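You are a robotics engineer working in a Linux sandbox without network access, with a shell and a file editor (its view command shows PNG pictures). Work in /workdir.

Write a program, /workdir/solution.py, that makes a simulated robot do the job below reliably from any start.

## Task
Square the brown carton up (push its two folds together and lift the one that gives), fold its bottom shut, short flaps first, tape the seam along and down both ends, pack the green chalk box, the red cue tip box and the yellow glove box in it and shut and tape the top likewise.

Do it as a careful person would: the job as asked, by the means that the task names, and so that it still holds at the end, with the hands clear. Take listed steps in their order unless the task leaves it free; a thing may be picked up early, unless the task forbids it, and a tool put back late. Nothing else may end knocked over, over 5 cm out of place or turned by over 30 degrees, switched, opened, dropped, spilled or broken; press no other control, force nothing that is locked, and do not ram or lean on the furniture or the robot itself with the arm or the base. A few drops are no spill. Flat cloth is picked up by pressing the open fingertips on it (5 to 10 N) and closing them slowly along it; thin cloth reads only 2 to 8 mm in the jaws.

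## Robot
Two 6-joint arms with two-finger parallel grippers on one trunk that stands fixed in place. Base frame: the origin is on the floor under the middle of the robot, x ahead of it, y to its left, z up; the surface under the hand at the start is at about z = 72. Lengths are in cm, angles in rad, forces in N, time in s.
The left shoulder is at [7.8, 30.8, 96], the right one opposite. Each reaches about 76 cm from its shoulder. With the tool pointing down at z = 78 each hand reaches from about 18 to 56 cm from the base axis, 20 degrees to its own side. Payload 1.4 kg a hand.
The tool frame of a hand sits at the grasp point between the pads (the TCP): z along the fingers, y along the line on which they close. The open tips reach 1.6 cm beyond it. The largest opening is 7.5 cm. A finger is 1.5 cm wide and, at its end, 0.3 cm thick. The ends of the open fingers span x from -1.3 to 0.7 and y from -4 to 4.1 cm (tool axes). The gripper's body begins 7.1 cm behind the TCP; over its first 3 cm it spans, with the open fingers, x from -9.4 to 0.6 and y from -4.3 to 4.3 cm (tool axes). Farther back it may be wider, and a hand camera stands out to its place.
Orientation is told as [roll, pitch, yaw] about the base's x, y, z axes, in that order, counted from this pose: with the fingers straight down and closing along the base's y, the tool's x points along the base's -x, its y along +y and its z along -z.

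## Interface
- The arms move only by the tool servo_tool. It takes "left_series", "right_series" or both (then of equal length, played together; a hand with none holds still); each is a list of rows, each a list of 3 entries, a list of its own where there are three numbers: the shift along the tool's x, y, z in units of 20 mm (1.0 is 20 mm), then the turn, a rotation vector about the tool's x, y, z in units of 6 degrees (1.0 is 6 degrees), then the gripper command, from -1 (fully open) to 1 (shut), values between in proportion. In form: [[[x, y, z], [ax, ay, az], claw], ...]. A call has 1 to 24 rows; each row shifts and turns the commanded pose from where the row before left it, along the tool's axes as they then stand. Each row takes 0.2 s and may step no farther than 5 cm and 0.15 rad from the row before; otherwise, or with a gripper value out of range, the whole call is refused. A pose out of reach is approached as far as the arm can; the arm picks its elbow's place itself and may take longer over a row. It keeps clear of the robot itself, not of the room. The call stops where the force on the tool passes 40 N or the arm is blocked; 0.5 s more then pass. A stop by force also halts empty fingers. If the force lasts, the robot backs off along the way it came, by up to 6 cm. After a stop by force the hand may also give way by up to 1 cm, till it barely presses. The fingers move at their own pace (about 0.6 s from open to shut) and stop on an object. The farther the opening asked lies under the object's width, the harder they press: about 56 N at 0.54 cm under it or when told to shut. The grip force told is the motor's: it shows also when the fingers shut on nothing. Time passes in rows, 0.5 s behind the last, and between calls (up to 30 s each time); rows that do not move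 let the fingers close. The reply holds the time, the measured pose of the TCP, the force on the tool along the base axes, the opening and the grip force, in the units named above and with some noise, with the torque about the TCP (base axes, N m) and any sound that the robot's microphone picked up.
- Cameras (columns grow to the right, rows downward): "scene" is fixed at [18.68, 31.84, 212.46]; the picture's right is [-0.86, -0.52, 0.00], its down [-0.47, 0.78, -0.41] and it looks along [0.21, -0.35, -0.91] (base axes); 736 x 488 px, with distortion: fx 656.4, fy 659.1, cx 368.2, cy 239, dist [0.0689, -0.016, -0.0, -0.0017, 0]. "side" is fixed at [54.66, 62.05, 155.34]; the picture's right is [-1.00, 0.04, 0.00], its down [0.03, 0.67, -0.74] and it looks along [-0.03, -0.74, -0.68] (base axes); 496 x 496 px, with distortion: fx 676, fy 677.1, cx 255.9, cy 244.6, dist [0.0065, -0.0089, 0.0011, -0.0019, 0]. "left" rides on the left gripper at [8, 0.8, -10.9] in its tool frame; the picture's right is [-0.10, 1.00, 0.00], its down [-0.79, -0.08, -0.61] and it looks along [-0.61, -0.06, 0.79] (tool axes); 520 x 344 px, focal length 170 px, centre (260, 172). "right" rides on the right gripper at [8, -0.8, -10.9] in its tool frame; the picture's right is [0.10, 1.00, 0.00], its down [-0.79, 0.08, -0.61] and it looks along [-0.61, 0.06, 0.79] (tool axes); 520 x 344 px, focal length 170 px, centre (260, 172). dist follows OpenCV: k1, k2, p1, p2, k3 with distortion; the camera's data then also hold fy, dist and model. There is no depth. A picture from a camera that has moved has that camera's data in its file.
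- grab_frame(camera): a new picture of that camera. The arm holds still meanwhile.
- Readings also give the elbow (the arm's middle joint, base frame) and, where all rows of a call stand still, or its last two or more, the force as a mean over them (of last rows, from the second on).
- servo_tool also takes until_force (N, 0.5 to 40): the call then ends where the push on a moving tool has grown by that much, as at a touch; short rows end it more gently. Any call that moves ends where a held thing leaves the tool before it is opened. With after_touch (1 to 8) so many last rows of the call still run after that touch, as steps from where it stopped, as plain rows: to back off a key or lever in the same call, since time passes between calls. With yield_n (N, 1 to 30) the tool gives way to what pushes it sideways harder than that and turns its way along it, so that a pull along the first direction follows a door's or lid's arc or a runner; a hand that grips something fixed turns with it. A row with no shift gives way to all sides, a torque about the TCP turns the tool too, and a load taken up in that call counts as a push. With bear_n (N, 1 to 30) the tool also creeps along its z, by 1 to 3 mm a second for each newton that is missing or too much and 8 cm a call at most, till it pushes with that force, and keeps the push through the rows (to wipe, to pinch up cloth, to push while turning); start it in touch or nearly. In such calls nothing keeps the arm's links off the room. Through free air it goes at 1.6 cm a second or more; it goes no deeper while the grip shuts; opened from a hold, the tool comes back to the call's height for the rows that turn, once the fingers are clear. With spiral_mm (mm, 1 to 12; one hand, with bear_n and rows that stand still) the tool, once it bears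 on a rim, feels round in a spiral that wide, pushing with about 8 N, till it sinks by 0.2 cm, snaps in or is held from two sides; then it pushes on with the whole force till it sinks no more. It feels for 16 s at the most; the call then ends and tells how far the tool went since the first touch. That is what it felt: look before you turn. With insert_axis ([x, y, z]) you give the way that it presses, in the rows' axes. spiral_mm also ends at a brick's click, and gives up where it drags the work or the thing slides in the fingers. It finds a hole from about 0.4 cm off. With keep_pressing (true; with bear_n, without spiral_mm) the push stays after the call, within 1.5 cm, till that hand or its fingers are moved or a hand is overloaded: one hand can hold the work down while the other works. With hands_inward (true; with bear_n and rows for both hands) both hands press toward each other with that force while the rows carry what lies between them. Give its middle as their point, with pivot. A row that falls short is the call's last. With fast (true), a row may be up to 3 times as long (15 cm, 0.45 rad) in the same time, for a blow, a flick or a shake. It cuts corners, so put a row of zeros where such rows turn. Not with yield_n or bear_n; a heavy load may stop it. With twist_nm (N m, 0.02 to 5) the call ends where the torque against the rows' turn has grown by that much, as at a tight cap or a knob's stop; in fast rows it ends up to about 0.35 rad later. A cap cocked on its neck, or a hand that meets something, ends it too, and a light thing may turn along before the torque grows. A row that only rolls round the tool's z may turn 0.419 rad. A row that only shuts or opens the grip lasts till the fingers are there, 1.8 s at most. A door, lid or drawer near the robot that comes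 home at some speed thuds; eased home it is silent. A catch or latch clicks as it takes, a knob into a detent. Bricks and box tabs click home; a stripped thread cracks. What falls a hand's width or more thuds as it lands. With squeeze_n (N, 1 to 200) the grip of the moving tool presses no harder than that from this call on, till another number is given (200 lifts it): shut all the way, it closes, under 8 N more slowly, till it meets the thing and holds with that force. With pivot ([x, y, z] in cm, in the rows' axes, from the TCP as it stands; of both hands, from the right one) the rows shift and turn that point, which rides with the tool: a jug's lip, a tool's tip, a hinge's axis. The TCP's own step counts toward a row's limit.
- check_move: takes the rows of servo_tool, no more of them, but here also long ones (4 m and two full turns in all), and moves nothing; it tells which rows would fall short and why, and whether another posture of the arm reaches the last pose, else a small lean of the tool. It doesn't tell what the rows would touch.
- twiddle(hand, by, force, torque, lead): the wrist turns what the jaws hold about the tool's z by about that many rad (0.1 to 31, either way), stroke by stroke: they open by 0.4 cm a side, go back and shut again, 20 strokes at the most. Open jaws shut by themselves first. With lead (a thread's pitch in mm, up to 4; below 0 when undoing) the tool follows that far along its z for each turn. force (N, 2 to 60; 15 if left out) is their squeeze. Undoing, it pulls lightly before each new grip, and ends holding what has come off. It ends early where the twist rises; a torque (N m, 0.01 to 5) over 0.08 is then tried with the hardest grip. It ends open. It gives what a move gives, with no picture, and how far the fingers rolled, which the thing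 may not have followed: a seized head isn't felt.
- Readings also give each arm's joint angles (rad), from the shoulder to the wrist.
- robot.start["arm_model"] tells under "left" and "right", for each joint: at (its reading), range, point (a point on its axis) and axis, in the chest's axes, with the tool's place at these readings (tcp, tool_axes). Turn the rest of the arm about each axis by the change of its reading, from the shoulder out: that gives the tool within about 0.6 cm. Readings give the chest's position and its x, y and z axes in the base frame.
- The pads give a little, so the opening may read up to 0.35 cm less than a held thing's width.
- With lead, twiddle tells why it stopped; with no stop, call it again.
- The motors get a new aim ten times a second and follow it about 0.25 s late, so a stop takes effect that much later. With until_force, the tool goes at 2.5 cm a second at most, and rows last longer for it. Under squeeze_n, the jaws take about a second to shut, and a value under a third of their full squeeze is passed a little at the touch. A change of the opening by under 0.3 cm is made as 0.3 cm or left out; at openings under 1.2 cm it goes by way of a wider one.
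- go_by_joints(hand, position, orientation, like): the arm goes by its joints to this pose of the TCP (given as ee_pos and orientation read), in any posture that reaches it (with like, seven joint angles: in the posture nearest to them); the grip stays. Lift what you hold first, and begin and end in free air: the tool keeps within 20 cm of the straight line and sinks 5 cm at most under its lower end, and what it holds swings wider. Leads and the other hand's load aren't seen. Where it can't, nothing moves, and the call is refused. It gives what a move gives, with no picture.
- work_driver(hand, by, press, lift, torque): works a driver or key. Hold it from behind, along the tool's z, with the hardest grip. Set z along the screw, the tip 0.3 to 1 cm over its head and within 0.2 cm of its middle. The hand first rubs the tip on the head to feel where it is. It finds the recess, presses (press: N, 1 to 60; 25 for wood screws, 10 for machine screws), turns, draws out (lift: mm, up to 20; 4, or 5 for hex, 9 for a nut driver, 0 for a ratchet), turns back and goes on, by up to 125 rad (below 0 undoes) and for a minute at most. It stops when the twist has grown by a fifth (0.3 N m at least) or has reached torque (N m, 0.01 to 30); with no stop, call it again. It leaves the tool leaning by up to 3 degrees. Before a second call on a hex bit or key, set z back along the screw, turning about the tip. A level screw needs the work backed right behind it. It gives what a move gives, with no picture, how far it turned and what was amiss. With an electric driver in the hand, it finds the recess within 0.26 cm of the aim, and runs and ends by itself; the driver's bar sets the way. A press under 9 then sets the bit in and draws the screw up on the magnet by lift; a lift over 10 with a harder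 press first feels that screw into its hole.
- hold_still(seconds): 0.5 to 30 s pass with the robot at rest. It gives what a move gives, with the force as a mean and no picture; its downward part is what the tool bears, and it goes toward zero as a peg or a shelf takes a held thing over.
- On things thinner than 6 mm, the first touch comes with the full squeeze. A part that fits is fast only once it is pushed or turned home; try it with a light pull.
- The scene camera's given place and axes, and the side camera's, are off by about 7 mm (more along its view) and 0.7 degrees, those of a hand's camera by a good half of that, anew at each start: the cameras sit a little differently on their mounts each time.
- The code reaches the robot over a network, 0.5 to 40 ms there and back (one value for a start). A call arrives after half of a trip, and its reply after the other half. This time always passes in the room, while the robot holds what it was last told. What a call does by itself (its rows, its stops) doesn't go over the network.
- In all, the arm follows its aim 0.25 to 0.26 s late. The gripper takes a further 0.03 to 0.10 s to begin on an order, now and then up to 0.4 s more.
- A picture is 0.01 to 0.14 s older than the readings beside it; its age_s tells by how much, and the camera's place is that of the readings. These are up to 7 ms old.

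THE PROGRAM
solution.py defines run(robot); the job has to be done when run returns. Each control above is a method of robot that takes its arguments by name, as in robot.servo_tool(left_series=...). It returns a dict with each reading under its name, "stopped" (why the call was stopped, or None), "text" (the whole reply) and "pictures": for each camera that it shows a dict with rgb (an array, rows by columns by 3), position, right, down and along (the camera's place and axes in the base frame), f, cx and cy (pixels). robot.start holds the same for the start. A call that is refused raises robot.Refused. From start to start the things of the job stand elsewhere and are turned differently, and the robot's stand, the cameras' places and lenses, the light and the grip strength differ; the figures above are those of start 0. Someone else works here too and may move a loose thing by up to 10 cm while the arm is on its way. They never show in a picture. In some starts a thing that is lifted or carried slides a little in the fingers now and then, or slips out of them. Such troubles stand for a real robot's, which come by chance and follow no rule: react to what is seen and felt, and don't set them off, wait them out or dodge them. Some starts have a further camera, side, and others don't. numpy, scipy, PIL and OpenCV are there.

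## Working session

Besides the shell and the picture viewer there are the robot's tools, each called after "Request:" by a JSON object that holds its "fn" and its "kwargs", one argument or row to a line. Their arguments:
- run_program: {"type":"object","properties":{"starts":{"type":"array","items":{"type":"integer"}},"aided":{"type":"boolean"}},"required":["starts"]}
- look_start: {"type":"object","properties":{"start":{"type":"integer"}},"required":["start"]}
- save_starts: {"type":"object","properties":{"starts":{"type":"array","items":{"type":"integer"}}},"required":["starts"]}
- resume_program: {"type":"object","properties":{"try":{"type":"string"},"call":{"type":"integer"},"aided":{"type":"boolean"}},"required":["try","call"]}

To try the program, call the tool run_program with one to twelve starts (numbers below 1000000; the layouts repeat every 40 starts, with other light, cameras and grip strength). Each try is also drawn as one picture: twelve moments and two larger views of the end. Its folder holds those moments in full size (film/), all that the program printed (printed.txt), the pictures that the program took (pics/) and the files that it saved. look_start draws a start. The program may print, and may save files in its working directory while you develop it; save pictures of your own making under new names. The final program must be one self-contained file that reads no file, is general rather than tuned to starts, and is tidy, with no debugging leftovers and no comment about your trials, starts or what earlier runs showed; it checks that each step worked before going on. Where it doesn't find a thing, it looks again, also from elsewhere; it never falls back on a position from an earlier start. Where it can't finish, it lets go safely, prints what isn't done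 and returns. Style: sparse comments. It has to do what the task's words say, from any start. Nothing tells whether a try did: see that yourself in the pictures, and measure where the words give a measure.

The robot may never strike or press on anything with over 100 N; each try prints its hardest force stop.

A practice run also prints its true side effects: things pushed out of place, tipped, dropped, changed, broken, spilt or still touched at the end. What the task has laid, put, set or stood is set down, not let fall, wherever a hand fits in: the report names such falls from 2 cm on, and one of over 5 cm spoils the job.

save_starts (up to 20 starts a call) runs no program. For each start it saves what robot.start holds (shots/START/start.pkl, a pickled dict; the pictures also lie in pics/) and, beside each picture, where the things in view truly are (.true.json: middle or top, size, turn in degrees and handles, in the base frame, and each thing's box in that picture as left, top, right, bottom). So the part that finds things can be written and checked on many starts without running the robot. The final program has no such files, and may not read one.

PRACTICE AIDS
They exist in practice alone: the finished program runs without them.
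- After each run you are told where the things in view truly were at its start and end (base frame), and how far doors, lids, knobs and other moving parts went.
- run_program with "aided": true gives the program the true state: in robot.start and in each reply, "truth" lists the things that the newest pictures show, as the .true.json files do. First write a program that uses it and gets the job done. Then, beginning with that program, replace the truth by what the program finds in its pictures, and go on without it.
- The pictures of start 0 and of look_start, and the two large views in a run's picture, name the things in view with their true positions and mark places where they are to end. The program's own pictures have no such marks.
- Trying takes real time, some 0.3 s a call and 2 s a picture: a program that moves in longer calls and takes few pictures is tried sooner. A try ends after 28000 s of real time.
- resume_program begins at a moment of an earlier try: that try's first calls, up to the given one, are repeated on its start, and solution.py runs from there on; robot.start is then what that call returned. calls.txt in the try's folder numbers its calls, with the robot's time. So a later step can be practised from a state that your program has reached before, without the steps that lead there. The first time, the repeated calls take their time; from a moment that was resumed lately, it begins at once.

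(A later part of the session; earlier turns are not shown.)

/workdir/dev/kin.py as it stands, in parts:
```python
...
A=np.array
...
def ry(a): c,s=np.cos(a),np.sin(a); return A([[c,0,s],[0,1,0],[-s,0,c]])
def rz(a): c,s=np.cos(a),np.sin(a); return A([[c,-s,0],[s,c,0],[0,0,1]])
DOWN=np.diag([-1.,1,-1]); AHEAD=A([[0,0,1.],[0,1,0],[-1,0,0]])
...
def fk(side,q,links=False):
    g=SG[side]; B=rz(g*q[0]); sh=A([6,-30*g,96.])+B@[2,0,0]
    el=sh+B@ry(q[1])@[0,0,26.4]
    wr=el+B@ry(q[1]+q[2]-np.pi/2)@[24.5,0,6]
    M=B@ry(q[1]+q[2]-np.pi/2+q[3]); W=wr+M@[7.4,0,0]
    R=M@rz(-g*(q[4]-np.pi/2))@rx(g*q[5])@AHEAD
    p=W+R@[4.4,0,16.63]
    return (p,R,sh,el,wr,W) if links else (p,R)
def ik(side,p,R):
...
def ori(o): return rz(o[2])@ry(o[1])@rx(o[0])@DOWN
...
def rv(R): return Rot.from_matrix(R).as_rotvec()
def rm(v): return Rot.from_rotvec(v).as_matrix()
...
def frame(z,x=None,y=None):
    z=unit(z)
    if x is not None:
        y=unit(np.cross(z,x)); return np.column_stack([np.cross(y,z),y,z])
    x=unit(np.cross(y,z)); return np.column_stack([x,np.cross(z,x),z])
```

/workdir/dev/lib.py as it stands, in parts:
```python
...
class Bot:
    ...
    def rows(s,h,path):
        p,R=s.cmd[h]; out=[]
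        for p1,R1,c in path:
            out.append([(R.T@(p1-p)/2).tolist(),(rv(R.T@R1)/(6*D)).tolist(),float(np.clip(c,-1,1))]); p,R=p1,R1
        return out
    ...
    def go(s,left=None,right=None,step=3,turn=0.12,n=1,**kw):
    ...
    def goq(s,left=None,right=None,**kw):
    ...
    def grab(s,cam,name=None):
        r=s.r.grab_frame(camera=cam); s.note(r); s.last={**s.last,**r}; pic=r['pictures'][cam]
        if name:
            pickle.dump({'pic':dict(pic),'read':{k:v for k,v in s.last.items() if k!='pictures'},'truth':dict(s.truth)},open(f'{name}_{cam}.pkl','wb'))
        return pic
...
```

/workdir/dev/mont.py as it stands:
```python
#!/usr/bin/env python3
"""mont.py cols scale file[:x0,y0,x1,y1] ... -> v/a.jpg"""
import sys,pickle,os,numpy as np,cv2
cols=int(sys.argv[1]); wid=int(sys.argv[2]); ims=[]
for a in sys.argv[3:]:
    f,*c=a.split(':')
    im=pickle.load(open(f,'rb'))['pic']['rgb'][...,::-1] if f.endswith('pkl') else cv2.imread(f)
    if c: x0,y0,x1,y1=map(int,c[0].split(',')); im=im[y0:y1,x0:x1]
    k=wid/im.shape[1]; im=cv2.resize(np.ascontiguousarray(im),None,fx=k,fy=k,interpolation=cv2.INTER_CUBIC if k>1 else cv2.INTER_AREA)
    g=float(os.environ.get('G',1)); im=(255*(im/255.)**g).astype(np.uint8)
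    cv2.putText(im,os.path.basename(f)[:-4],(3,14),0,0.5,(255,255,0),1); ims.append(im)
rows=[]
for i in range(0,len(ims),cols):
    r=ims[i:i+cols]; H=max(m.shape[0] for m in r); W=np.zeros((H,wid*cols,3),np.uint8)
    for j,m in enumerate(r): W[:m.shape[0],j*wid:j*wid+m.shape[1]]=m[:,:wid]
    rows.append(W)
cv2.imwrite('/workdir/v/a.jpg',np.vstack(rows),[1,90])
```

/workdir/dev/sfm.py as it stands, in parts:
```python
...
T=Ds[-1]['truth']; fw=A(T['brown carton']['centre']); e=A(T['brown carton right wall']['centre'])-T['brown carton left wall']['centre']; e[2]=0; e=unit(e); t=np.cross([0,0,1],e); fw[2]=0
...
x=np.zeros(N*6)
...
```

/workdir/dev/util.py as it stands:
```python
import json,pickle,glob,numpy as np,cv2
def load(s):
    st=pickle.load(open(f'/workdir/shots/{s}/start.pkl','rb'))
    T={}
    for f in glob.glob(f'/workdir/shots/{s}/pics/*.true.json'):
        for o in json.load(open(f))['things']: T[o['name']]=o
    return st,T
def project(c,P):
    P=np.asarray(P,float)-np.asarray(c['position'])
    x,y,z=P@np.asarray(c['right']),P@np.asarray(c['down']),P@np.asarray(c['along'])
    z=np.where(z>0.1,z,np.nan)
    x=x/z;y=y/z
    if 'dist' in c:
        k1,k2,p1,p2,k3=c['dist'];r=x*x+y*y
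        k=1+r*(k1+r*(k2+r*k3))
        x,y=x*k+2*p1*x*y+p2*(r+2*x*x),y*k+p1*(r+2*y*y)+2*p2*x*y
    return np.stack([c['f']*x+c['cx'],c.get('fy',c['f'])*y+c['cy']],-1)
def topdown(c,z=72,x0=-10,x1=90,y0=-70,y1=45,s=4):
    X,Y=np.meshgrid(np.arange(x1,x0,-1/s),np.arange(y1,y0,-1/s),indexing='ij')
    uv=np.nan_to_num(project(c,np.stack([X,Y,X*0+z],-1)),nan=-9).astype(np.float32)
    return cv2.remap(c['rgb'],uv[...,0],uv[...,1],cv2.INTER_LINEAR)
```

```bash
cd /workdir; python3 dev/sfm.py runs/005_start10 | head -8 | tail -1; cat > dev/errfit.py <<'E'
import sys; sys.path.insert(0,'/workdir/dev')
from util import *
from kin import *
from scipy.optimize import least_squares
np.set_printoptions(precision=2,suppress=True,linewidth=170)
def torques(h,q):
    def U(q):
        p,R,sh,el,wr,W=fk(h,q,True)
        return 9.81*(1.47*(sh[2]+el[2])/2+0.98*(el[2]+wr[2])/2+0.47*wr[2]+0.4*W[2]+0.75*(W+R@[0.8,0,6])[2])/100
    return A([(U(q+1e-4*e)-U(q))/1e-4 for e in np.eye(6)])
for run in sys.argv[1:]:
  S=pickle.load(open(run+'/sfm.pkl','rb'))
  for h in('right','left'):
    D=[s for s in S if s['f'].endswith(h+'.pkl') and s['n']>100]
    for s in D:
        rd=s['read']; s['p'],s['Rt']=A(rd[h+'_ee_pos']),ori(rd[h+'_orientation']); s['q']=np.delete(rd[h+'_joint angles'],2); s['tau']=torques(h,s['q'])
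        s['cp']=s['Rt'].T@(s['C0']-s['p']); s['cR']=s['Rt'].T@s['R0']
    print(run,h,len(D),'fk check',np.std([fk(h,s['q'])[0]-s['p'] for s in D],0),np.mean([s['cp'] for s in D],0),np.std([s['cp'] for s in D],0))
    cp=np.mean([s['cp'] for s in D],0); cR=Rot.from_matrix([s['cR'] for s in D]).mean().as_matrix()
    for mode in (0,1,2):
        def res(x):
            o=[]
            for s in D:
                dq=x[:6]+(mode>0)*x[12:18]*s['tau']+(mode>1)*x[18:24]*np.tanh(s['tau']/0.05)
                p,R=fk(h,s['q']+np.radians(dq)); C=p+R@(cp+x[6:9]); Rc=R@rm(np.radians(x[9:12]))@cR
                o.append(np.r_[(C+x[24:27]-s['C'])/0.2,np.degrees(rv(Rc@s['R'].T))/0.25])
            return np.r_[np.ravel(o),x[:6]/3,x[6:12]/0.4,x[12:24]/2,x[24:27]/0.15]
        r=least_squares(res,np.zeros(27),loss='soft_l1'); x=r.x; o=r.fun[:6*len(D)].reshape(-1,6)*[.2,.2,.2,.25,.25,.25]
        print(' mode',mode,'med',np.median(abs(o),0),'off',x[:6],'mount',x[6:12],'k',x[12:18],'play',x[18:24],x[24:])
    if len(sys.argv)==2:
      for s in D:
        R=s['R']@cR.T@rm(np.radians(x[9:12])).T; p=s['C']-x[24:27]-R@(cp+x[6:9]); print('  q',s['q'],'tau',s['tau'][1:],'dq',np.degrees(ik(h,p,R)[0]-s['q']),s['n'])
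E
python3 dev/errfit.py runs/005_start2 runs/005_start10
```

```text
runs/005_start2 right 15 fk check [0.02 0.02 0.03] [  8.02  -0.78 -10.83] [0.03 0.02 0.02]
 mode 0 med [0.08 0.08 0.04 0.19 0.15 0.09] off [-0.28 -1.03  0.96 -0.92 -0.35 -1.29] mount [ 0.15  0.19 -0.05 -0.16  0.35 -0.06] k [-0. -0. -0. -0.  0. -0.] play [-0.  0.  0. -0.  0.  0.] [-0.62 -0.39 -0.16]
 mode 1 med [0.09 0.08 0.06 0.12 0.15 0.11] off [-0.3  -1.16  0.77 -1.   -0.37 -1.32] mount [ 0.14  0.18 -0.03 -0.08  0.29 -0.06] k [ 0.   -0.01 -0.02 -0.64  1.04  0.59] play [-0.  0.  0. -0. -0. -0.] [-0.64 -0.39 -0.18]
 mode 2 med [0.11 0.07 0.03 0.17 0.18 0.08] off [-0.28 -0.55  0.93 -1.37 -0.4  -1.3 ] mount [ 0.14  0.18 -0.06 -0.04  0.28 -0.06] k [ 0.    0.02  0.08 -0.21  1.   -0.  ] play [-0.    0.24 -0.4  -0.45  0.02  0.2 ] [-0.64 -0.4  -0.16]
runs/005_start2 left 21 fk check [0.03 0.04 0.03] [  8.02   0.79 -10.95] [0.01 0.02 0.02]
 mode 0 med [0.18 0.13 0.37 0.17 0.38 0.28] off [ 0.08  0.65 -0.47  1.88  1.28 -4.37] mount [ 0.06 -0.34 -0.1   0.87 -0.18  0.1 ] k [-0. -0.  0. -0.  0.  0.] play [-0. -0.  0. -0.  0. -0.] [ 0.17 -0.69  0.05]
 mode 1 med [0.19 0.16 0.38 0.17 0.39 0.29] off [ 0.15  0.61 -2.31  1.78  1.31 -4.3 ] mount [ 0.06 -0.32 -0.1   0.83 -0.2   0.1 ] k [ 0.   -0.01 -0.34 -0.21  0.34 -0.12] play [-0. -0. -0. -0. -0.  0.] [ 0.19 -0.65  0.06]
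 mode 2 med [0.22 0.11 0.4  0.18 0.35 0.27] off [ 0.43  0.8   0.19  1.63  1.35 -3.99] mount [ 0.03 -0.33 -0.08  0.86 -0.1   0.1 ] k [ 0.    0.06  0.1   2.14  0.73 -0.11] play [-0.   -0.35 -0.08 -1.03 -0.14  0.14] [ 0.26 -0.48  0.07]Traceback (most recent call last):
  File "/workdir/dev/sfm.py", line 13, in <module>
    T=Ds[-1]['truth']; fw=A(T['brown carton']['centre']); e=A(T['brown carton right wall']['centre'])-T['brown carton left wall']['centre']; e[2]=0; e=unit(e); t=np.cross([0,0,1],e); fw[2]=0
                                                              ~^^^^^^^^^^^^^^^^^^^^^^^^^^^
KeyError: 'brown carton right wall'
Traceback (most recent call last):
  File "/workdir/dev/errfit.py", line 12, in <module>
    S=pickle.load(open(run+'/sfm.pkl','rb'))
                  ~~~~^^^^^^^^^^^^^^^^^^^^^
FileNotFoundError: [Errno 2] No such file or directory: 'runs/005_start10/sfm.pkl'
```

```bash
cd /workdir; sed -i "s/e=A(T\['brown carton right wall'\]\['centre'\])-T\['brown carton left wall'\]\['centre'\]/e=A(T['brown carton back wall']['pivot'])-T['brown carton left wall']['centre']/" dev/sfm.py; python3 dev/sfm.py runs/005_start10 | head -8 | tail -1;  python3 dev/errfit.py runs/005_start10 | cut -c1-220; python3 dev/errfit.py runs/005_start2 | tail -21
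```

```text
5 1300 0.10988445471884146 0.2640583556628381
runs/005_start10 right 13 fk check [0.02 0.02 0.04] [  8.06  -0.76 -10.85] [0.05 0.05 0.02]
 mode 0 med [0.3  0.16 0.41 0.33 0.45 0.28] off [ 0.16  0.33 -0.95  3.12  0.44  0.34] mount [-0.3  -0.37  0.31  0.34  0.01  0.07] k [-0. -0.  0.  0. -0.  0.] play [ 0.  0.  0.  0. -0. -0.] [0.33 0.01 0.  ]
 mode 1 med [0.3  0.14 0.45 0.34 0.29 0.29] off [ 0.14  0.77 -2.17  3.08  0.43  0.33] mount [-0.31 -0.37  0.32  0.29  0.02  0.07] k [-0.    0.04 -0.2  -0.15  0.51  0.66] play [-0. -0.  0. -0.  0.  0.] [0.27 0.01 0.01]
 mode 2 med [0.33 0.15 0.45 0.33 0.35 0.26] off [ 0.15  0.45 -1.97  3.12  0.47  0.41] mount [-0.34 -0.38  0.36  0.28  0.02  0.07] k [-0.    0.03 -0.3  -0.73  0.65 -0.06] play [-0.   -0.2   0.79  0.28 -0.12  0.41] [0.23 0
  q [ 0.6   0.73  1.23  1.25  2.14 -0.71] tau [-10.8   -5.03   0.13   0.27  -0.02] dq [-0.61  3.66 -8.12  8.16 -0.69  0.66] 525
  q [ 0.02  0.66  1.04  1.32  1.05 -0.67] tau [-10.61  -5.29  -0.1   -0.19   0.02] dq [ 1.5  -1.55  4.17 -1.77  1.59  2.88] 422
  q [0.17 0.66 1.27 1.04 1.66 0.18] tau [-10.65  -5.34  -0.16   0.03  -0.  ] dq [-0.24  0.65 -1.81  3.66 -0.34  0.1 ] 391
  q [0.41 0.21 2.13 0.21 2.   1.51] tau [-7.02 -5.17 -0.69  0.11  0.03] dq [ 2.46 -0.25 -4.25  7.91  1.3   2.62] 204
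  q [0.81 0.85 1.03 1.11 2.18 0.9 ] tau [-11.86  -5.34  -0.13   0.21  -0.01] dq [-0.13  1.63 -3.85  4.56  1.37 -0.06] 434
  q [0.54 0.01 2.09 0.44 1.97 0.04] tau [-5.75 -5.65 -0.65  0.14 -0.02] dq [ 0.16  0.4  -0.26  2.45  0.4   0.16] 910
  q [0.52 0.27 1.81 0.55 1.97 0.23] tau [-7.9  -5.6  -0.57  0.14 -0.01] dq [ 0.25  0.17 -0.62  2.77  0.45  0.11] 933
  q [0.55 0.49 1.48 1.12 1.75 1.54] tau [-9.28 -5.24 -0.08  0.02  0.  ] dq [ 2.05 -1.8   6.01 -4.37  6.2   1.56] 193
  q [ 0.73  0.89  1.02  1.4   2.36 -0.  ] tau [-11.67  -4.94   0.26   0.31  -0.04] dq [-0.12  0.24 -0.13  1.69  0.79 -0.06] 785
  q [0.17 0.58 1.49 1.11 1.28 1.52] tau [-9.72 -4.98  0.06 -0.18 -0.  ] dq [-11.3   11.01 -22.16  23.94  -5.32 -19.19] 169
  q [ 0.19  0.3   1.62  0.91  1.53 -0.5 ] tau [-8.1  -5.52 -0.33  0.01 -0.01] dq [ 6.52  2.32  5.14 -6.62  8.96  7.91] 624
  q [0.23 0.28 1.8  0.51 1.6  0.41] tau [-8.03 -5.67 -0.63 -0.01  0.01] dq [-0.03  0.9  -1.9   3.78  0.24  0.58] 347
  q [ 0.19  0.07  1.95  0.68  1.39 -1.19] tau [-6.23 -5.64 -0.53 -0.02 -0.02] dq [-0.22  2.21 -3.71  6.42  0.07 -0.19] 167
runs/005_start10 left 22 fk check [0.02 0.03 0.03] [  8.01   0.78 -10.93] [0.02 0.03 0.02]
 mode 0 med [0.12 0.06 0.14 0.17 0.24 0.15] off [ 0.84 -0.07 -0.44  0.29  3.4  -3.96] mount [-0.25 -0.15  0.63  0.6  -0.29  0.07] k [-0.  0.  0.  0. -0. -0.] play [-0.  0. -0.  0.  0.  0.] [-0.28 -0.74  0.02]
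 mode 1 med [0.14 0.08 0.15 0.14 0.19 0.16] off [ 0.84 -0.26 -0.87 -0.17  3.36 -3.95] mount [-0.25 -0.12  0.68  0.49 -0.25  0.07] k [-0.   -0.01 -0.07 -1.    0.08 -0.02] play [ 0. -0.  0. -0.  0.  0.] [-0.29 -0.72  0.02]
 mode 2 med [0.13 0.08 0.14 0.1  0.18 0.15] off [ 0.84 -0.19 -0.63 -0.57  3.31 -3.95] mount [-0.25 -0.12  0.69  0.5  -0.25  0.07] k [ 0.   -0.01 -0.09 -0.91  1.32  0.04] play [ 0.    0.08  0.28 -0.41 -0.34 -0.  ] [-0.29 
  q [ 0.51  0.36  1.7   0.41  0.77 -1.23] tau [-8.8  -5.79 -0.72 -0.22 -0.02] dq [-0.05  0.73 -2.94  3.24  2.46 -5.29] 676
  q [ 1.12  0.73  1.29  0.58  2.13 -1.52] tau [-11.48  -5.7   -0.6    0.24  -0.03] dq [ 0.95  1.18 -3.59  3.05  3.07 -3.57] 898
  q [ 0.86  0.8   0.86  0.92  1.42 -1.34] tau [-12.    -5.83  -0.67  -0.01  -0.03] dq [ 1.11  0.02 -0.06 -0.33  3.64 -3.75] 1479
  q [0.7  0.93 0.98 0.74 1.11 0.73] tau [-12.66  -5.73  -0.53  -0.2    0.04] dq [ 0.94 -0.18 -0.04 -0.    3.54 -3.96] 545
  q [0.46 1.15 0.7  0.72 0.73 1.2 ] tau [-13.67  -5.78  -0.57  -0.31   0.04] dq [ 0.77 -0.14 -0.65  0.95  3.37 -4.43] 715
  q [ 1.06  0.51  1.77  0.    1.78 -1.33] tau [-9.8  -5.6  -0.94  0.1  -0.05] dq [ 0.78  0.06  0.28 -0.42  2.99 -4.25] 1310
  q [0.31 1.   0.86 1.22 0.98 1.15] tau [-12.55  -5.26  -0.05  -0.29   0.02] dq [ 0.84 -0.72  0.89 -1.25  3.1  -3.49] 714
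  q [ 0.8   0.46  1.58  0.5   1.4  -1.69] tau [-9.67 -5.81 -0.73 -0.02 -0.03] dq [ 0.86 -0.06 -0.64  0.55  3.3  -3.84] 1163
  q [ 0.74  0.3   2.08  0.14  1.29 -1.57] tau [-7.71 -5.16 -0.75 -0.05 -0.03] dq [ 0.89 -0.27 -0.22  0.27  3.34 -4.25] 1093
  q [0.39 0.79 1.25 0.78 1.05 0.5 ] tau [-11.53  -5.43  -0.34  -0.23   0.03] dq [ 0.74 -0.42 -0.23  0.12  3.19 -3.95] 370
  q [0.55 0.8  1.19 0.78 1.06 0.67] tau [-11.74  -5.52  -0.39  -0.23   0.03] dq [ 0.85 -0.6   0.16  0.    3.43 -3.84] 454
  q [ 0.71  1.07  0.61  0.96  1.15 -1.21] tau [-13.32  -5.76  -0.59  -0.11  -0.02] dq [ 0.67  1.96 -4.86  3.13  3.4  -3.91] 1275
  q [0.84 0.78 1.39 0.4  1.91 1.69] tau [-11.67  -5.57  -0.69   0.08   0.03] dq [ -3.54  -2.48 -12.49  20.32  -3.01 -10.63] 582
  q [0.64 0.93 0.71 1.04 1.6  1.55] tau [-12.62  -5.71  -0.57  -0.04   0.03] dq [ 1.27 -1.42  2.09 -1.3   4.17 -3.28] 595
  q [0.27 0.98 0.96 0.87 0.77 0.33] tau [-12.67  -5.49  -0.31  -0.31   0.04] dq [ 0.91 -0.78  0.21 -0.03  3.3  -3.61] 630
  q [ 0.78  0.66  1.28  0.88  1.26 -1.24] tau [-10.84  -5.57  -0.39  -0.08  -0.01] dq [ 0.61  0.3  -1.11  0.74  3.33 -3.82] 1183
  q [ 1.18  0.9   0.9   1.02  2.11 -0.75] tau [-12.34  -5.55  -0.33   0.25  -0.03] dq [ 1.11 -0.08  1.57 -1.83  3.63 -3.75] 566
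  q [0.56 0.8  0.96 0.84 1.24 0.38] tau [-12.02  -5.81  -0.6   -0.14   0.03] dq [ 0.98 -0.01 -0.82  0.72  3.53 -3.93] 512
  q [0.47 0.88 1.07 0.54 1.02 0.38] tau [-12.52  -5.86  -0.68  -0.2    0.04] dq [ 0.57 -0.05 -1.25  1.47  3.14 -4.27] 800
  q [ 0.95  0.65  1.38  0.54  1.66 -1.42] tau [-10.99  -5.79  -0.69   0.08  -0.03] dq [ 1.01  0.08  1.1  -1.61  3.66 -3.74] 1566
  q [ 0.82  0.44  1.76  0.56  1.36 -1.19] tau [-8.96 -5.31 -0.47 -0.04 -0.02] dq [ 1.17 -0.17  0.21 -0.38  3.86 -3.7 ] 1105
  q [0.29 0.82 1.31 0.84 0.85 1.37] tau [-11.43  -5.14  -0.18  -0.33   0.02] dq [ 1.05 -0.85  0.92 -1.47  3.34 -3.3 ] 730
  q [ 0.55  0.39  1.48  0.93  1.19 -1.15] tau [-8.9  -5.62 -0.41 -0.11 -0.01] dq [ 0.08  1.88 -4.54  5.31  1.24 -4.4 ] 526
  q [0.61 0.17 1.86 0.58 1.55 1.22] tau [-7.17 -5.72 -0.63 -0.05  0.03] dq [-0.19  0.79  2.18 -1.54  0.58 -5.  ] 608
  q [ 0.27  0.25  2.21 -0.12  0.75  1.2 ] tau [-7.08 -4.94 -0.77 -0.25  0.05] dq [ 0.8   0.33 -0.69  2.66  1.15 -4.71] 348
  q [ 1.06  0.68  1.14  1.03  2.12 -0.93] tau [-10.93  -5.54  -0.31   0.26  -0.03] dq [ 0.33  1.62 -0.65  1.44  1.4  -4.  ] 477
  q [0.54 0.68 1.19 1.1  1.57 1.73] tau [-10.84  -5.43  -0.22  -0.06   0.01] dq [ 0.72 -0.24  1.36  0.76  1.67 -3.54] 224
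  q [ 0.47  0.51  1.78  0.28  1.23 -1.15] tau [-9.52 -5.31 -0.67 -0.08 -0.02] dq [-0.28  1.28 -2.75  4.41  0.41 -5.35] 260
  q [ 0.69 -0.09  2.11  0.59  1.22 -1.28] tau [-4.96 -5.72 -0.62 -0.08 -0.02] dq [ 0.56  0.81  2.19 -2.26  0.97 -3.53] 474
  q [0.35 1.08 0.72 1.36 1.1  0.19] tau [-12.77  -5.14   0.08  -0.21   0.03] dq [ 0.63  0.41 -0.22  0.72  1.48 -3.4 ] 157
  q [ 0.52  0.53  1.51  0.98  1.04 -0.61] tau [-9.56 -5.18 -0.1  -0.19  0.02] dq [ 1.2  -0.26 -7.36 12.51  3.82 -2.39] 166
  q [ 0.33  0.39  1.62  0.68  0.94 -0.81] tau [-8.91 -5.59 -0.48 -0.2   0.  ] dq [-0.41  1.4  -1.12  2.   -0.   -5.31] 141
  q [0.51 0.9  0.72 1.28 1.62 1.21] tau [-12.2   -5.41  -0.28  -0.03   0.01] dq [ 0.36  0.18  0.    1.89  1.46 -3.78] 483
  q [ 0.21  0.55  1.46  0.75  0.95 -0.43] tau [-10.01  -5.53  -0.4   -0.22   0.02] dq [ 0.73 -0.58  0.61  0.92  1.63 -3.2 ] 113
  q [0.52 0.58 1.52 0.7  1.58 1.15] tau [-10.14  -5.4   -0.4   -0.05   0.02] dq [ 0.33  0.31 -0.07  1.72  1.54 -4.08] 492
  q [ 0.94  0.95  0.83  1.05  2.06 -0.3 ] tau [-12.59  -5.53  -0.32   0.21  -0.03] dq [ 0.16  1.39 -0.31  0.87  1.55 -4.19] 204
  q [0.89 0.6  0.98 1.06 1.93 1.05] tau [-10.57  -5.66  -0.57   0.09   0.02] dq [ 0.75  0.77  0.19  1.73  1.47 -3.95] 615
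  q [0.26 1.03 0.9  1.35 0.78 0.65] tau [-12.41  -4.99   0.2   -0.34   0.03] dq [ 0.45  0.27 -0.33  0.77  1.29 -3.35] 398
  q [0.31 1.03 0.86 1.23 0.95 1.15] tau [-12.61  -5.2    0.    -0.3    0.01] dq [ 0.12  0.11  0.41  1.14  1.21 -4.02] 283
  q [ 0.78  0.07  2.06  0.43  1.37 -0.97] tau [-6.22 -5.65 -0.68 -0.03 -0.02] dq [-0.08  0.67 -2.51  5.06  0.79 -4.59] 651
  q [0.43 0.57 1.39 1.13 1.33 1.24] tau [-9.88 -5.21 -0.04 -0.16  0.01] dq [  0.34   8.6  -22.13  20.57   2.69  -5.16] 328
  q [ 0.73  0.3   2.07  0.14  1.29 -1.54] tau [-7.75 -5.16 -0.74 -0.05 -0.03] dq [ 1.14  1.29  2.16 -3.    1.83 -3.04] 253
  q [0.39 0.79 1.25 0.78 1.05 0.5 ] tau [-11.56  -5.43  -0.34  -0.23   0.03] dq [ 0.51  0.74 -0.89  2.04  1.54 -4.12] 194
```

```bash
cd /workdir
cat > solution.py <<'E'
import sys,os,time
sys.path.insert(0,'/workdir/dev')
from lib import *
def run(robot):
    b=Bot(robot); rng=np.random.default_rng(0)
    b.goq(left=([36,22,95],rz(-1.2)@ry(-0.3)@DOWN),right=([40,-10,92],DOWN))
    b.goq(left=([40,8,86],rz(-1.57)@ry(-0.6)@DOWN)); b.grab('left','f0'); 
    b.goq(right=([40,-5,90],rz(-1.3)@DOWN,0)); b.grab('left','f1'); b.grab('side','f1')
    b.goq(right=([40,-5,90],rz(0)@DOWN,0)); b.grab('left','f2'); b.grab('side','f2')
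    b.goq(left=([30,38,100],rz(0.3)@DOWN),right=([35,-20,95],DOWN))
    q=ik('right',*b.cmd['right'])[0]
    for k in range(14):
        q1=q+rng.uniform(-1,1,6)*(0.12 if k<8 else 0.015) if k<8 else q0+rng.uniform(-1,1,6)*0.02
        q0=ik('right',*b.cmd['right'])[0]
        b.goq(right=fk('right',q1)); e1=b.q('right')-q1; b.go(right=[],n=2)
        print('dq',(q1-q0)/D,'err',e1/D,'then',(b.q('right')-q1)/D); q0=q1
E
```

```text
(no output)
```

Request:
{"fn": "run_program", "kwargs": {
  "starts": [2]
}}

```text
start 2: the program ran to its end; ended at 41 s after 38 calls; force stops 0; side effects: none; picture: runs/006_start2/film.png
truly, at the start (base frame, cm): brown carton middle [49.1, -1.1, 72.2], turned -135.0 degrees; green chalk box middle [50.1, 25.5, 73.4], turned 30.0 degrees; brown carton inside top [46.0, 2.1, 79.8], turned -135.0 degrees; red cue tip box middle [65.9, 17.1, 73.5], turned -142.0 degrees; yellow glove box middle [70.9, 5.9, 73.7], turned -83.0 degrees; brown carton back bottom flap middle [32.3, -5.4, 73.1], turned to 0.0 degrees (shut 90.0, open 0.0); brown carton left bottom flap middle [45.6, 7.4, 72.8], turned to 0.0 degrees (shut 90.0, open 0.0); brown carton right bottom flap middle [30.1, -8.1, 72.4], turned to -0.0 degrees (shut 90.0, open 0.0); brown carton front bottom flap middle [42.9, 5.2, 72.2], turned to 0.0 degrees (shut 90.0, open 0.0); brown carton back wall middle [38.5, -11.7, 73.1], turned to 178.0 degrees (shut 90.0, open 0.0); red tape gun middle [19.7, -24.6, 74.9], turned -45.0 degrees; brown carton left wall middle [51.6, 1.4, 72.8], turned to 2.0 degrees (shut 90.0, open 0.0); brown carton back top flap middle [44.8, -17.9, 73.1], turned to 0.0 degrees (shut 90.0, open 0.0); brown carton front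 top flap middle [55.4, -7.3, 72.2], turned to 0.0 degrees (shut 90.0, open 0.0); brown carton left top flap middle [57.6, -4.6, 72.8], turned to 0.0 degrees (shut 90.0, open 0.0)
truly, at the end (base frame, cm): brown carton middle [49.1, -1.1, 72.2], turned -135.0 degrees; green chalk box middle [50.1, 25.5, 73.4], turned 30.0 degrees; brown carton inside top [46.0, 2.1, 79.8], turned -135.0 degrees; red cue tip box middle [65.9, 17.1, 73.5], turned -142.0 degrees; yellow glove box middle [70.9, 5.9, 73.7], turned -83.0 degrees; brown carton back wall middle [38.5, -11.7, 73.1], turned to 178.0 degrees (shut 90.0, open 0.0); red tape gun middle [19.7, -24.6, 74.9], turned -45.0 degrees; brown carton back top flap middle [44.8, -17.9, 73.1], turned to 0.0 degrees (shut 90.0, open 0.0); brown carton back bottom flap middle [32.3, -5.4, 73.1], turned to 0.0 degrees (shut 90.0, open 0.0); brown carton front top flap middle [55.4, -7.3, 72.2], turned to 0.0 degrees (shut 90.0, open 0.0); brown carton front bottom flap middle [42.9, 5.2, 72.2], turned to 0.0 degrees (shut 90.0, open 0.0); brown carton left wall middle [51.6, 1.4, 72.8], turned to 2.0 degrees (shut 90.0, open 0.0); brown carton left top flap middle [57.6, -4.6, 72.8], turned to 0.0 degrees (shut 90.0, open 0.0); brown carton left bottom flap middle [45.6, 7.4, 72.8], turned to 0.0 degrees (shut 90.0, open 0.0); carton leaflet middle [67.8, -30.3, 85.3], turned -135.0 degrees
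truly, parts that move: brown carton back bottom flap turns from 90 (shut) to 0 (open) degrees: 0 at the start, 0 to 0 on the way, 0 at the end; brown carton left bottom flap turns from 90 (shut) to 0 (open) degrees: 0 at the start, 0 to 0 on the way, 0 at the end; brown carton right bottom flap turns from 90 (shut) to 0 (open) degrees: -0 at the start, -0 to -0 on the way, -0 at the end; brown carton front bottom flap turns from 90 (shut) to 0 (open) degrees: 0 at the start, 0 to 0 on the way, 0 at the end; brown carton back wall turns from 90 (shut) to 0 (open) degrees: 178 at the start, 178 to 178 on the way, 178 at the end; brown carton left wall turns from 90 (shut) to 0 (open) degrees: 2 at the start, 2 to 2 on the way, 2 at the end; brown carton back top flap turns from 90 (shut) to 0 (open) degrees: 0 at the start, 0 to 0 on the way, 0 at the end; brown carton front top flap turns from 90 (shut) to 0 (open) degrees: 0 at the start, 0 to 0 on the way, 0 at the end
dq [ 1.88 -3.17 -6.31 -6.65  4.31  5.68] err [-0.56  1.42  0.57  1.21 -0.8  -0.86] then [-0.56  1.42  0.57  0.93 -0.63 -0.63]
dq [ -0.42   6.32   6.91  12.63   0.04 -12.51] err [-0.14 -0.89 -0.73 -0.99 -0.55  1.34] then [-0.14 -0.89 -0.67 -0.7  -0.55  0.77]
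dq [  3.45  -9.57   2.56 -10.44   0.65   7.41] err [-0.5   1.29 -1.4   1.77 -0.8  -1.31] then [-0.5   1.29 -1.4   1.26 -0.8  -0.85]
dq [-7.67  5.35 -9.64 -0.71 -2.65  1.45] err [ 0.18 -0.85  0.63  0.88  1.16 -0.82] then [ 0.18 -0.85  0.63  0.88  0.76 -0.59]
dq [ 4.34 -0.54 13.32 11.78  0.21  0.04] err [-0.44 -0.43 -1.06 -0.53  0.55 -0.46] then [-0.44 -0.43 -1.01 -0.53  0.55 -0.46]
dq [  1.     0.07 -11.85  -3.57  -2.2   -4.68] err [-0.47 -0.39  0.65  0.86  0.92  0.95] then [-0.47 -0.39  0.59  0.86  0.75  0.55]
dq [-2.79  6.88 10.99 -5.    0.63  0.16] err [ 0.43 -0.97 -0.54  0.76  0.12  0.28] then [ 0.43 -0.97 -0.54  0.76  0.12  0.28]
dq [ 1.49 -7.58 -7.46  7.32 -4.74  4.14] err [-0.55  0.77  0.67 -1.69  1.07 -1.06] then [-0.55  0.71  0.67 -0.6   0.55 -0.66]
dq [-0.95  0.76  0.66 -0.6   0.86 -1.01] err [ 0.06  0.01  0.02 -0.18 -0.19  0.24] then [ 0.06  0.01  0.02 -0.18 -0.19  0.24]
dq [-0.38 -0.8  -0.11  0.68 -0.62 -1.03] err [ 0.38  0.75  0.13 -0.74  0.31  0.58] then [ 0.38  0.75  0.13 -0.69  0.31  0.35]
dq [-0.22 -0.69 -0.94  0.18 -0.46  0.39] err [ 0.37  1.44  1.07 -0.64  0.77  0.07] then [ 0.37  1.44  1.07 -0.64  0.77  0.07]
dq [-0.69  1.01 -0.31 -0.9   0.3   0.98] err [ 0.26  0.43  1.15  0.03  0.36 -0.79] then [ 0.26  0.43  1.15  0.03  0.36 -0.79]
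dq [-0.14  1.04 -0.   -0.17  0.28  1.13] err [ 0.39 -0.56  0.98  0.21  0.2  -0.84] then [ 0.39 -0.56  0.98  0.21  0.2  -0.61]
dq [ 1.03 -0.09  0.59 -0.01  0.07  0.65] err [-0.35 -0.46  0.39  0.21  0.13 -0.98] then [-0.35 -0.46  0.39  0.21  0.13 -0.81]
```

```bash
cd /workdir
cd runs/006_start2; G=0.5 ../../dev/mont.py 2 700 f1_left.pkl:130,60,390,240 f2_left.pkl:130,60,390,240 f1_side.pkl:150,0,450,220 f2_side.pkl:150,0,450,220
```

```text
(no output)
```

View /workdir/v/a.jpg

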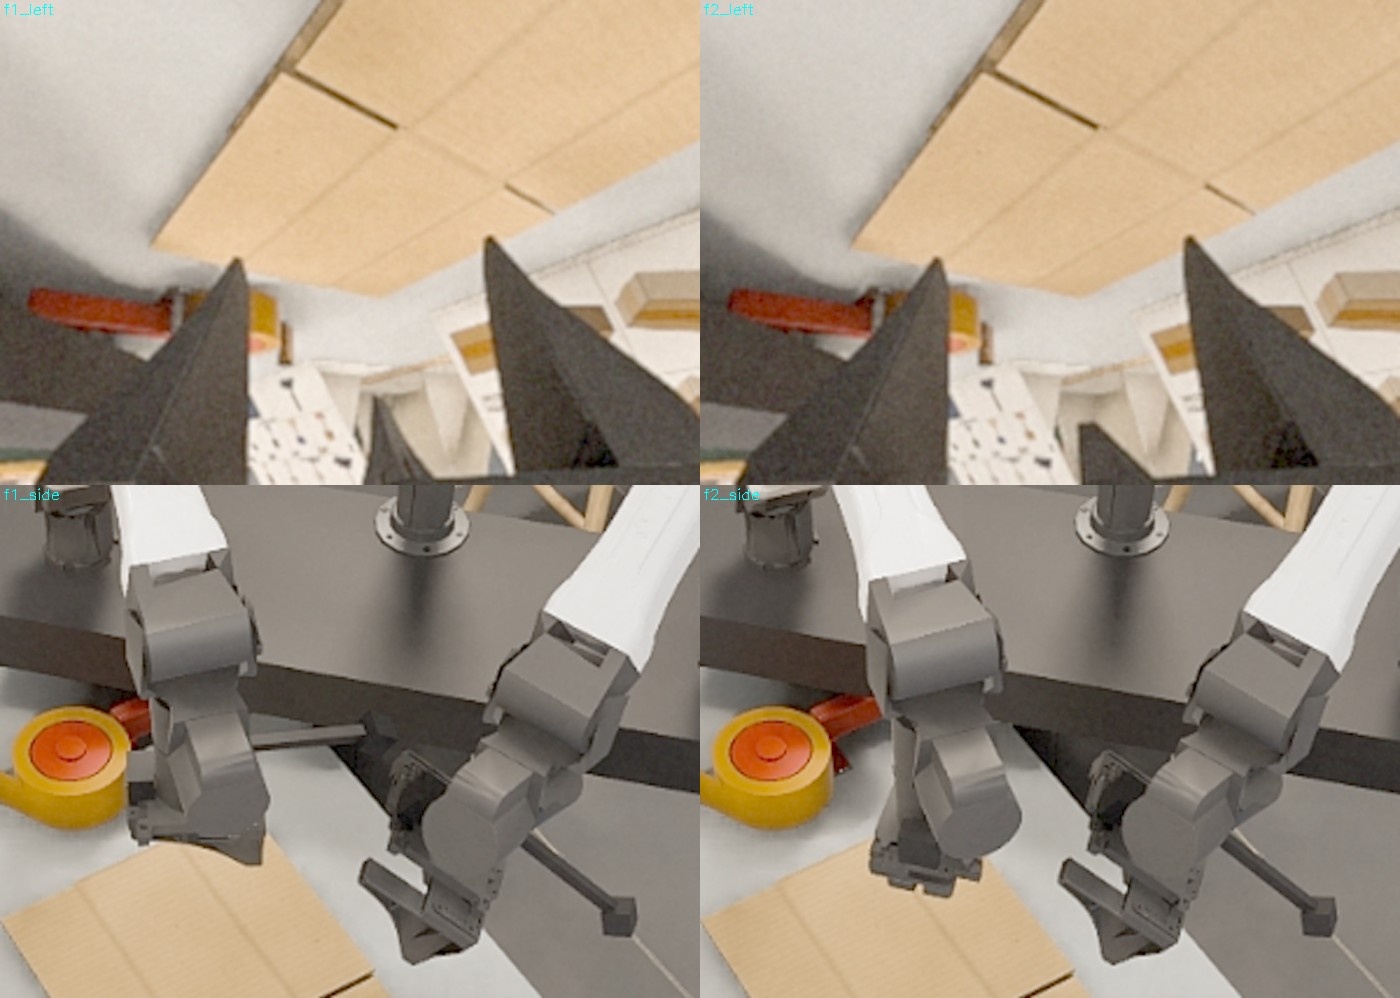

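```bash
cd /workdir; cat >> dev/kin.py <<'E'
def jac(side,q):
    p,R=fk(side,q); J=np.zeros((6,6))
    for j in range(6):
        p1,R1=fk(side,q+1e-5*np.eye(6)[j]); J[:,j]=np.r_[(p1-p)/100,rv(R1@R.T)]/1e-5
    return J
E
cat > solution.py <<'E'
import sys,os,time
sys.path.insert(0,'/workdir/dev')
from lib import *
def run(robot):
    b=Bot(robot); rng=np.random.default_rng(0)
    b.goq(left=([30,38,100],rz(0.3)@DOWN),right=([35,-20,95],DOWN))
    q=ik('right',*b.cmd['right'])[0]; X=[];Y=[]
    for k in range(12):
        q1=q+rng.uniform(-1,1,6)*0.1
        b.goq(right=fk('right',q1)); b.go(right=[],n=4); r=b.last
        X.append(b.q('right')-q1); Y.append(jac('right',b.q('right')).T@np.r_[r['right_mean force'],r['right_moment']])
    X=A(X);Y=A(Y); k=(X*Y).sum(0)/(X*X).sum(0); print('K',k,'res',(Y-k*X).std(0),Y.std(0))
    b.goq(right=([28,-40,92],rz(-2.3)@DOWN))
    for p,R in (([25.33,-41.95,75.4],rz(-2.3)@DOWN),([16,-24,75],rz(-0.8)@DOWN),([14,-40,75],rz(-0.8)@DOWN),([14,-40,75],rz(-0.8)@ry(0.6)@DOWN),([10,-36,75],rz(-0.8)@ry(0.9)@DOWN)):
        t=time.time(); r=robot.check_move(right_series=b.rows('right',[(A(p),R,-1)])); print(ik('right',A(p),R),time.time()-t,{k:v for k,v in r.items() if k not in('truth','pictures')})
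    b.goq(right=([50,-12,100],frame([0.8,0.6,0],y=[0,0,1]),3)); b.grab('scene','f1'); b.grab('side','f1')
    b.goq(right=([50,-12,100],frame([0.8,0.6,0],x=[0,0,-1]),0)); b.grab('scene','f2'); b.grab('side','f2')
    print(b.last['text'][-600:])
E
```

```text
(no output)
```

Request:
{"fn": "run_program", "kwargs": {
  "starts": [2],
  "aided": true
}}

```text
start 2: the program ran to its end; ended at 41 s after 37 calls; force stops 0; side effects: none; picture: runs/007_start2/film.png
truly, at the start (base frame, cm): brown carton middle [49.1, -1.1, 72.2], turned -135.0 degrees; green chalk box middle [50.1, 25.5, 73.4], turned 30.0 degrees; brown carton inside top [46.0, 2.1, 79.8], turned -135.0 degrees; red cue tip box middle [65.9, 17.1, 73.5], turned -142.0 degrees; yellow glove box middle [70.9, 5.9, 73.7], turned -83.0 degrees; brown carton back bottom flap middle [32.3, -5.4, 73.1], turned to 0.0 degrees (shut 90.0, open 0.0); brown carton left bottom flap middle [45.6, 7.4, 72.8], turned to 0.0 degrees (shut 90.0, open 0.0); brown carton right bottom flap middle [30.1, -8.1, 72.4], turned to -0.0 degrees (shut 90.0, open 0.0); brown carton front bottom flap middle [42.9, 5.2, 72.2], turned to 0.0 degrees (shut 90.0, open 0.0); brown carton back wall middle [38.5, -11.7, 73.1], turned to 178.0 degrees (shut 90.0, open 0.0); red tape gun middle [19.7, -24.6, 74.9], turned -45.0 degrees; brown carton left wall middle [51.6, 1.4, 72.8], turned to 2.0 degrees (shut 90.0, open 0.0); brown carton back top flap middle [44.8, -17.9, 73.1], turned to 0.0 degrees (shut 90.0, open 0.0); brown carton front top flap middle [55.4, -7.3, 72.2], turned to 0.0 degrees (shut 90.0, open 0.0); brown carton left top flap middle [57.6, -4.6, 72.8], turned to 0.0 degrees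 (shut 90.0, open 0.0)
truly, at the end (base frame, cm): brown carton middle [49.1, -1.1, 72.2], turned -135.0 degrees; green chalk box middle [50.1, 25.5, 73.4], turned 30.0 degrees; brown carton inside top [46.0, 2.1, 79.8], turned -135.0 degrees; red cue tip box middle [65.9, 17.1, 73.5], turned -142.0 degrees; yellow glove box middle [70.9, 5.9, 73.7], turned -83.0 degrees; brown carton back top flap middle [44.8, -17.9, 73.1], turned to 0.0 degrees (shut 90.0, open 0.0); brown carton front top flap middle [55.4, -7.3, 72.2], turned to 0.0 degrees (shut 90.0, open 0.0); brown carton left top flap middle [57.6, -4.6, 72.8], turned to 0.0 degrees (shut 90.0, open 0.0); brown carton back wall middle [38.5, -11.7, 73.1], turned to 178.0 degrees (shut 90.0, open 0.0); brown carton left wall middle [51.6, 1.4, 72.8], turned to 2.0 degrees (shut 90.0, open 0.0); carton leaflet middle [67.8, -30.3, 85.3], turned -135.0 degrees; brown carton back bottom flap middle [32.3, -5.4, 73.1], turned to 0.0 degrees (shut 90.0, open 0.0); brown carton front bottom flap middle [42.9, 5.2, 72.2], turned to 0.0 degrees (shut 90.0, open 0.0); brown carton left bottom flap middle [45.6, 7.4, 72.8], turned to 0.0 degrees (shut 90.0, open 0.0); brown carton right bottom flap middle [30.1, -8.1, 72.4], turned to -0.0 degrees (shut 90.0, open 0.0); red tape gun middle [19.7, -24.6, 74.9], turned -45.0 degrees
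truly, parts that move: brown carton back bottom flap turns from 90 (shut) to 0 (open) degrees: 0 at the start, 0 to 0 on the way, 0 at the end; brown carton left bottom flap turns from 90 (shut) to 0 (open) degrees: 0 at the start, 0 to 0 on the way, 0 at the end; brown carton right bottom flap turns from 90 (shut) to 0 (open) degrees: -0 at the start, -0 to -0 on the way, -0 at the end; brown carton front bottom flap turns from 90 (shut) to 0 (open) degrees: 0 at the start, 0 to 0 on the way, 0 at the end; brown carton back wall turns from 90 (shut) to 0 (open) degrees: 178 at the start, 178 to 178 on the way, 178 at the end; brown carton left wall turns from 90 (shut) to 0 (open) degrees: 2 at the start, 2 to 2 on the way, 2 at the end; brown carton back top flap turns from 90 (shut) to 0 (open) degrees: 0 at the start, 0 to 0 on the way, 0 at the end; brown carton front top flap turns from 90 (shut) to 0 (open) degrees: 0 at the start, 0 to 0 on the way, 0 at the end
 pose from here; it does with the tool turned by [0.175, 0.192, 0.0] rad about the base axes)", 'right hand would fall short': "row 1 (row 1: the arm would meet the robot's body; short by 5.7 cm and 0.0 rad; no clear posture reaches the last pose from here; it does with the tool turned by [0.175, 0.192, 0.0] rad about the base axes)"}
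(array([0.21, 0.07, 2.92, 0.15, 1.57, 1.01]), np.float64(0.12997514620898398)) 0.10804605484008789 {'stopped': None, 'text': "right hand would fall short: row 1 (row 1: the arm would meet the robot's body; short by 12.3 cm and 0.698 rad; no clear posture reaches the last pose from here)", 'right hand would fall short': "row 1 (row 1: the arm would meet the robot's body; short by 12.3 cm and 0.698 rad; no clear posture reaches the last pose from here)"}
(array([-0.87,  0.18,  2.77,  0.19,  1.57, -0.07]), np.float64(0.2800981971661378)) 0.10685205459594727 {'stopped': None, 'text': "right hand would fall short: row 1 (row 1: the arm would meet the robot's body; short by 11.5 cm and 0.785 rad; no clear posture reaches the last pose from here)", 'right hand would fall short': "row 1 (row 1: the arm would meet the robot's body; short by 11.5 cm and 0.785 rad; no clear posture reaches the last pose from here)"}
(array([-0.85,  0.74,  2.23,  0.77,  1.6 , -0.04]), np.float64(0.7636311278777561)) 0.10727310180664062 {'stopped': None, 'text': "right hand would fall short: row 1 (row 1: the arm would meet the robot's body; short by 11.3 cm and 0.82 rad; no clear posture reaches the last pose from here; it does with the tool turned by [0.035, 0.244, 0.105] rad about the base axes)", 'right hand would fall short': "row 1 (row 1: the arm would meet the robot's body; short by 11.3 cm and 0.82 rad; no clear posture reaches the last pose from here; it does with the tool turned by [0.035, 0.244, 0.105] rad about the base axes)"}
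(array([-0.86,  0.96,  2.22,  0.86,  1.62, -0.04]), np.float64(0.6734880214329013)) 0.12858128547668457 {'stopped': None, 'text': "right hand would fall short: row 1 (row 1: the arm would meet the robot's body; short by 15.4 cm and 1.047 rad; no clear posture reaches the last pose from here; it does with the tool turned by [0.105, 0.419, 0.297] rad about the base axes)", 'right hand would fall short': "row 1 (row 1: the arm would meet the robot's body; short by 15.4 cm and 1.047 rad; no clear posture reaches the last pose from here; it does with the tool turned by [0.105, 0.419, 0.297] rad about the base axes)"}
taken
```

```bash
cd /workdir/runs/007_start2; head -1 printed.txt; G=0.5 ../../dev/mont.py 2 700 f1_scene.pkl:280,130,560,340 f2_scene.pkl:280,130,560,340 f1_side.pkl:40,60,340,300 f2_side.pkl:40,60,340,300
```

```text
K [34.84 19.25 85.57 17.96 13.17  6.33] res [0.08 0.64 0.56 0.75 0.13 0.06] [0.23 0.7  1.27 0.77 0.18 0.09]
```

View /workdir/v/a.jpg

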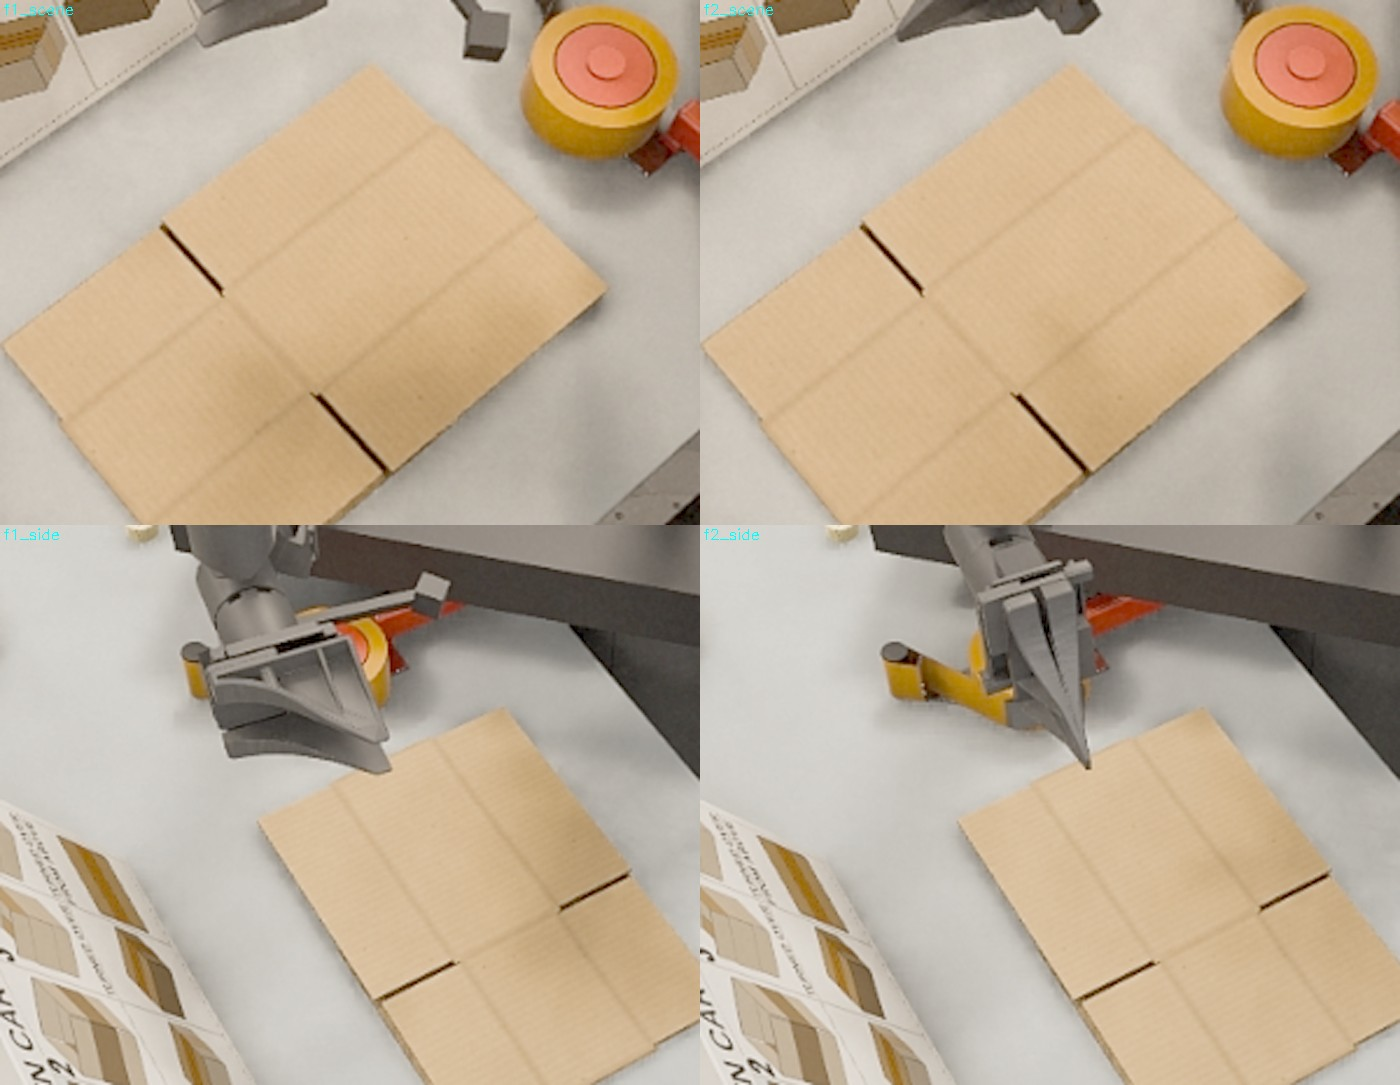

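```bash
cd /workdir
cat > solution.py <<'E'
import sys,os,time
sys.path.insert(0,'/workdir/dev')
from lib import *
def run(robot):
    b=Bot(robot); rng=np.random.default_rng(0)
    b.goq(left=([30,38,100],rz(0.3)@DOWN),right=([35,-38,88],DOWN))
    out=[]
    while len(out)<1500:
        p=A([rng.uniform(0,32),rng.uniform(-58,-5),rng.uniform(73,80 if rng.random()<.7 else 100)])
        R=rm(np.r_[rng.normal(0,0.55,2),0])@rz(rng.uniform(-3.1,3.1))@DOWN
        q,m=ik('right',p,R)
        if m<0.03: continue
        q0=ik('right',*b.cmd['right'])[0]
        r=robot.check_move(right_series=b.rows('right',[(*fk('right',q0+(q-q0)*k/3),-1) for k in (1,2,3)]))
        out.append((q,r['text']))
    pickle.dump(out,open('chk.pkl','wb'))
E
```

```text
(no output)
```

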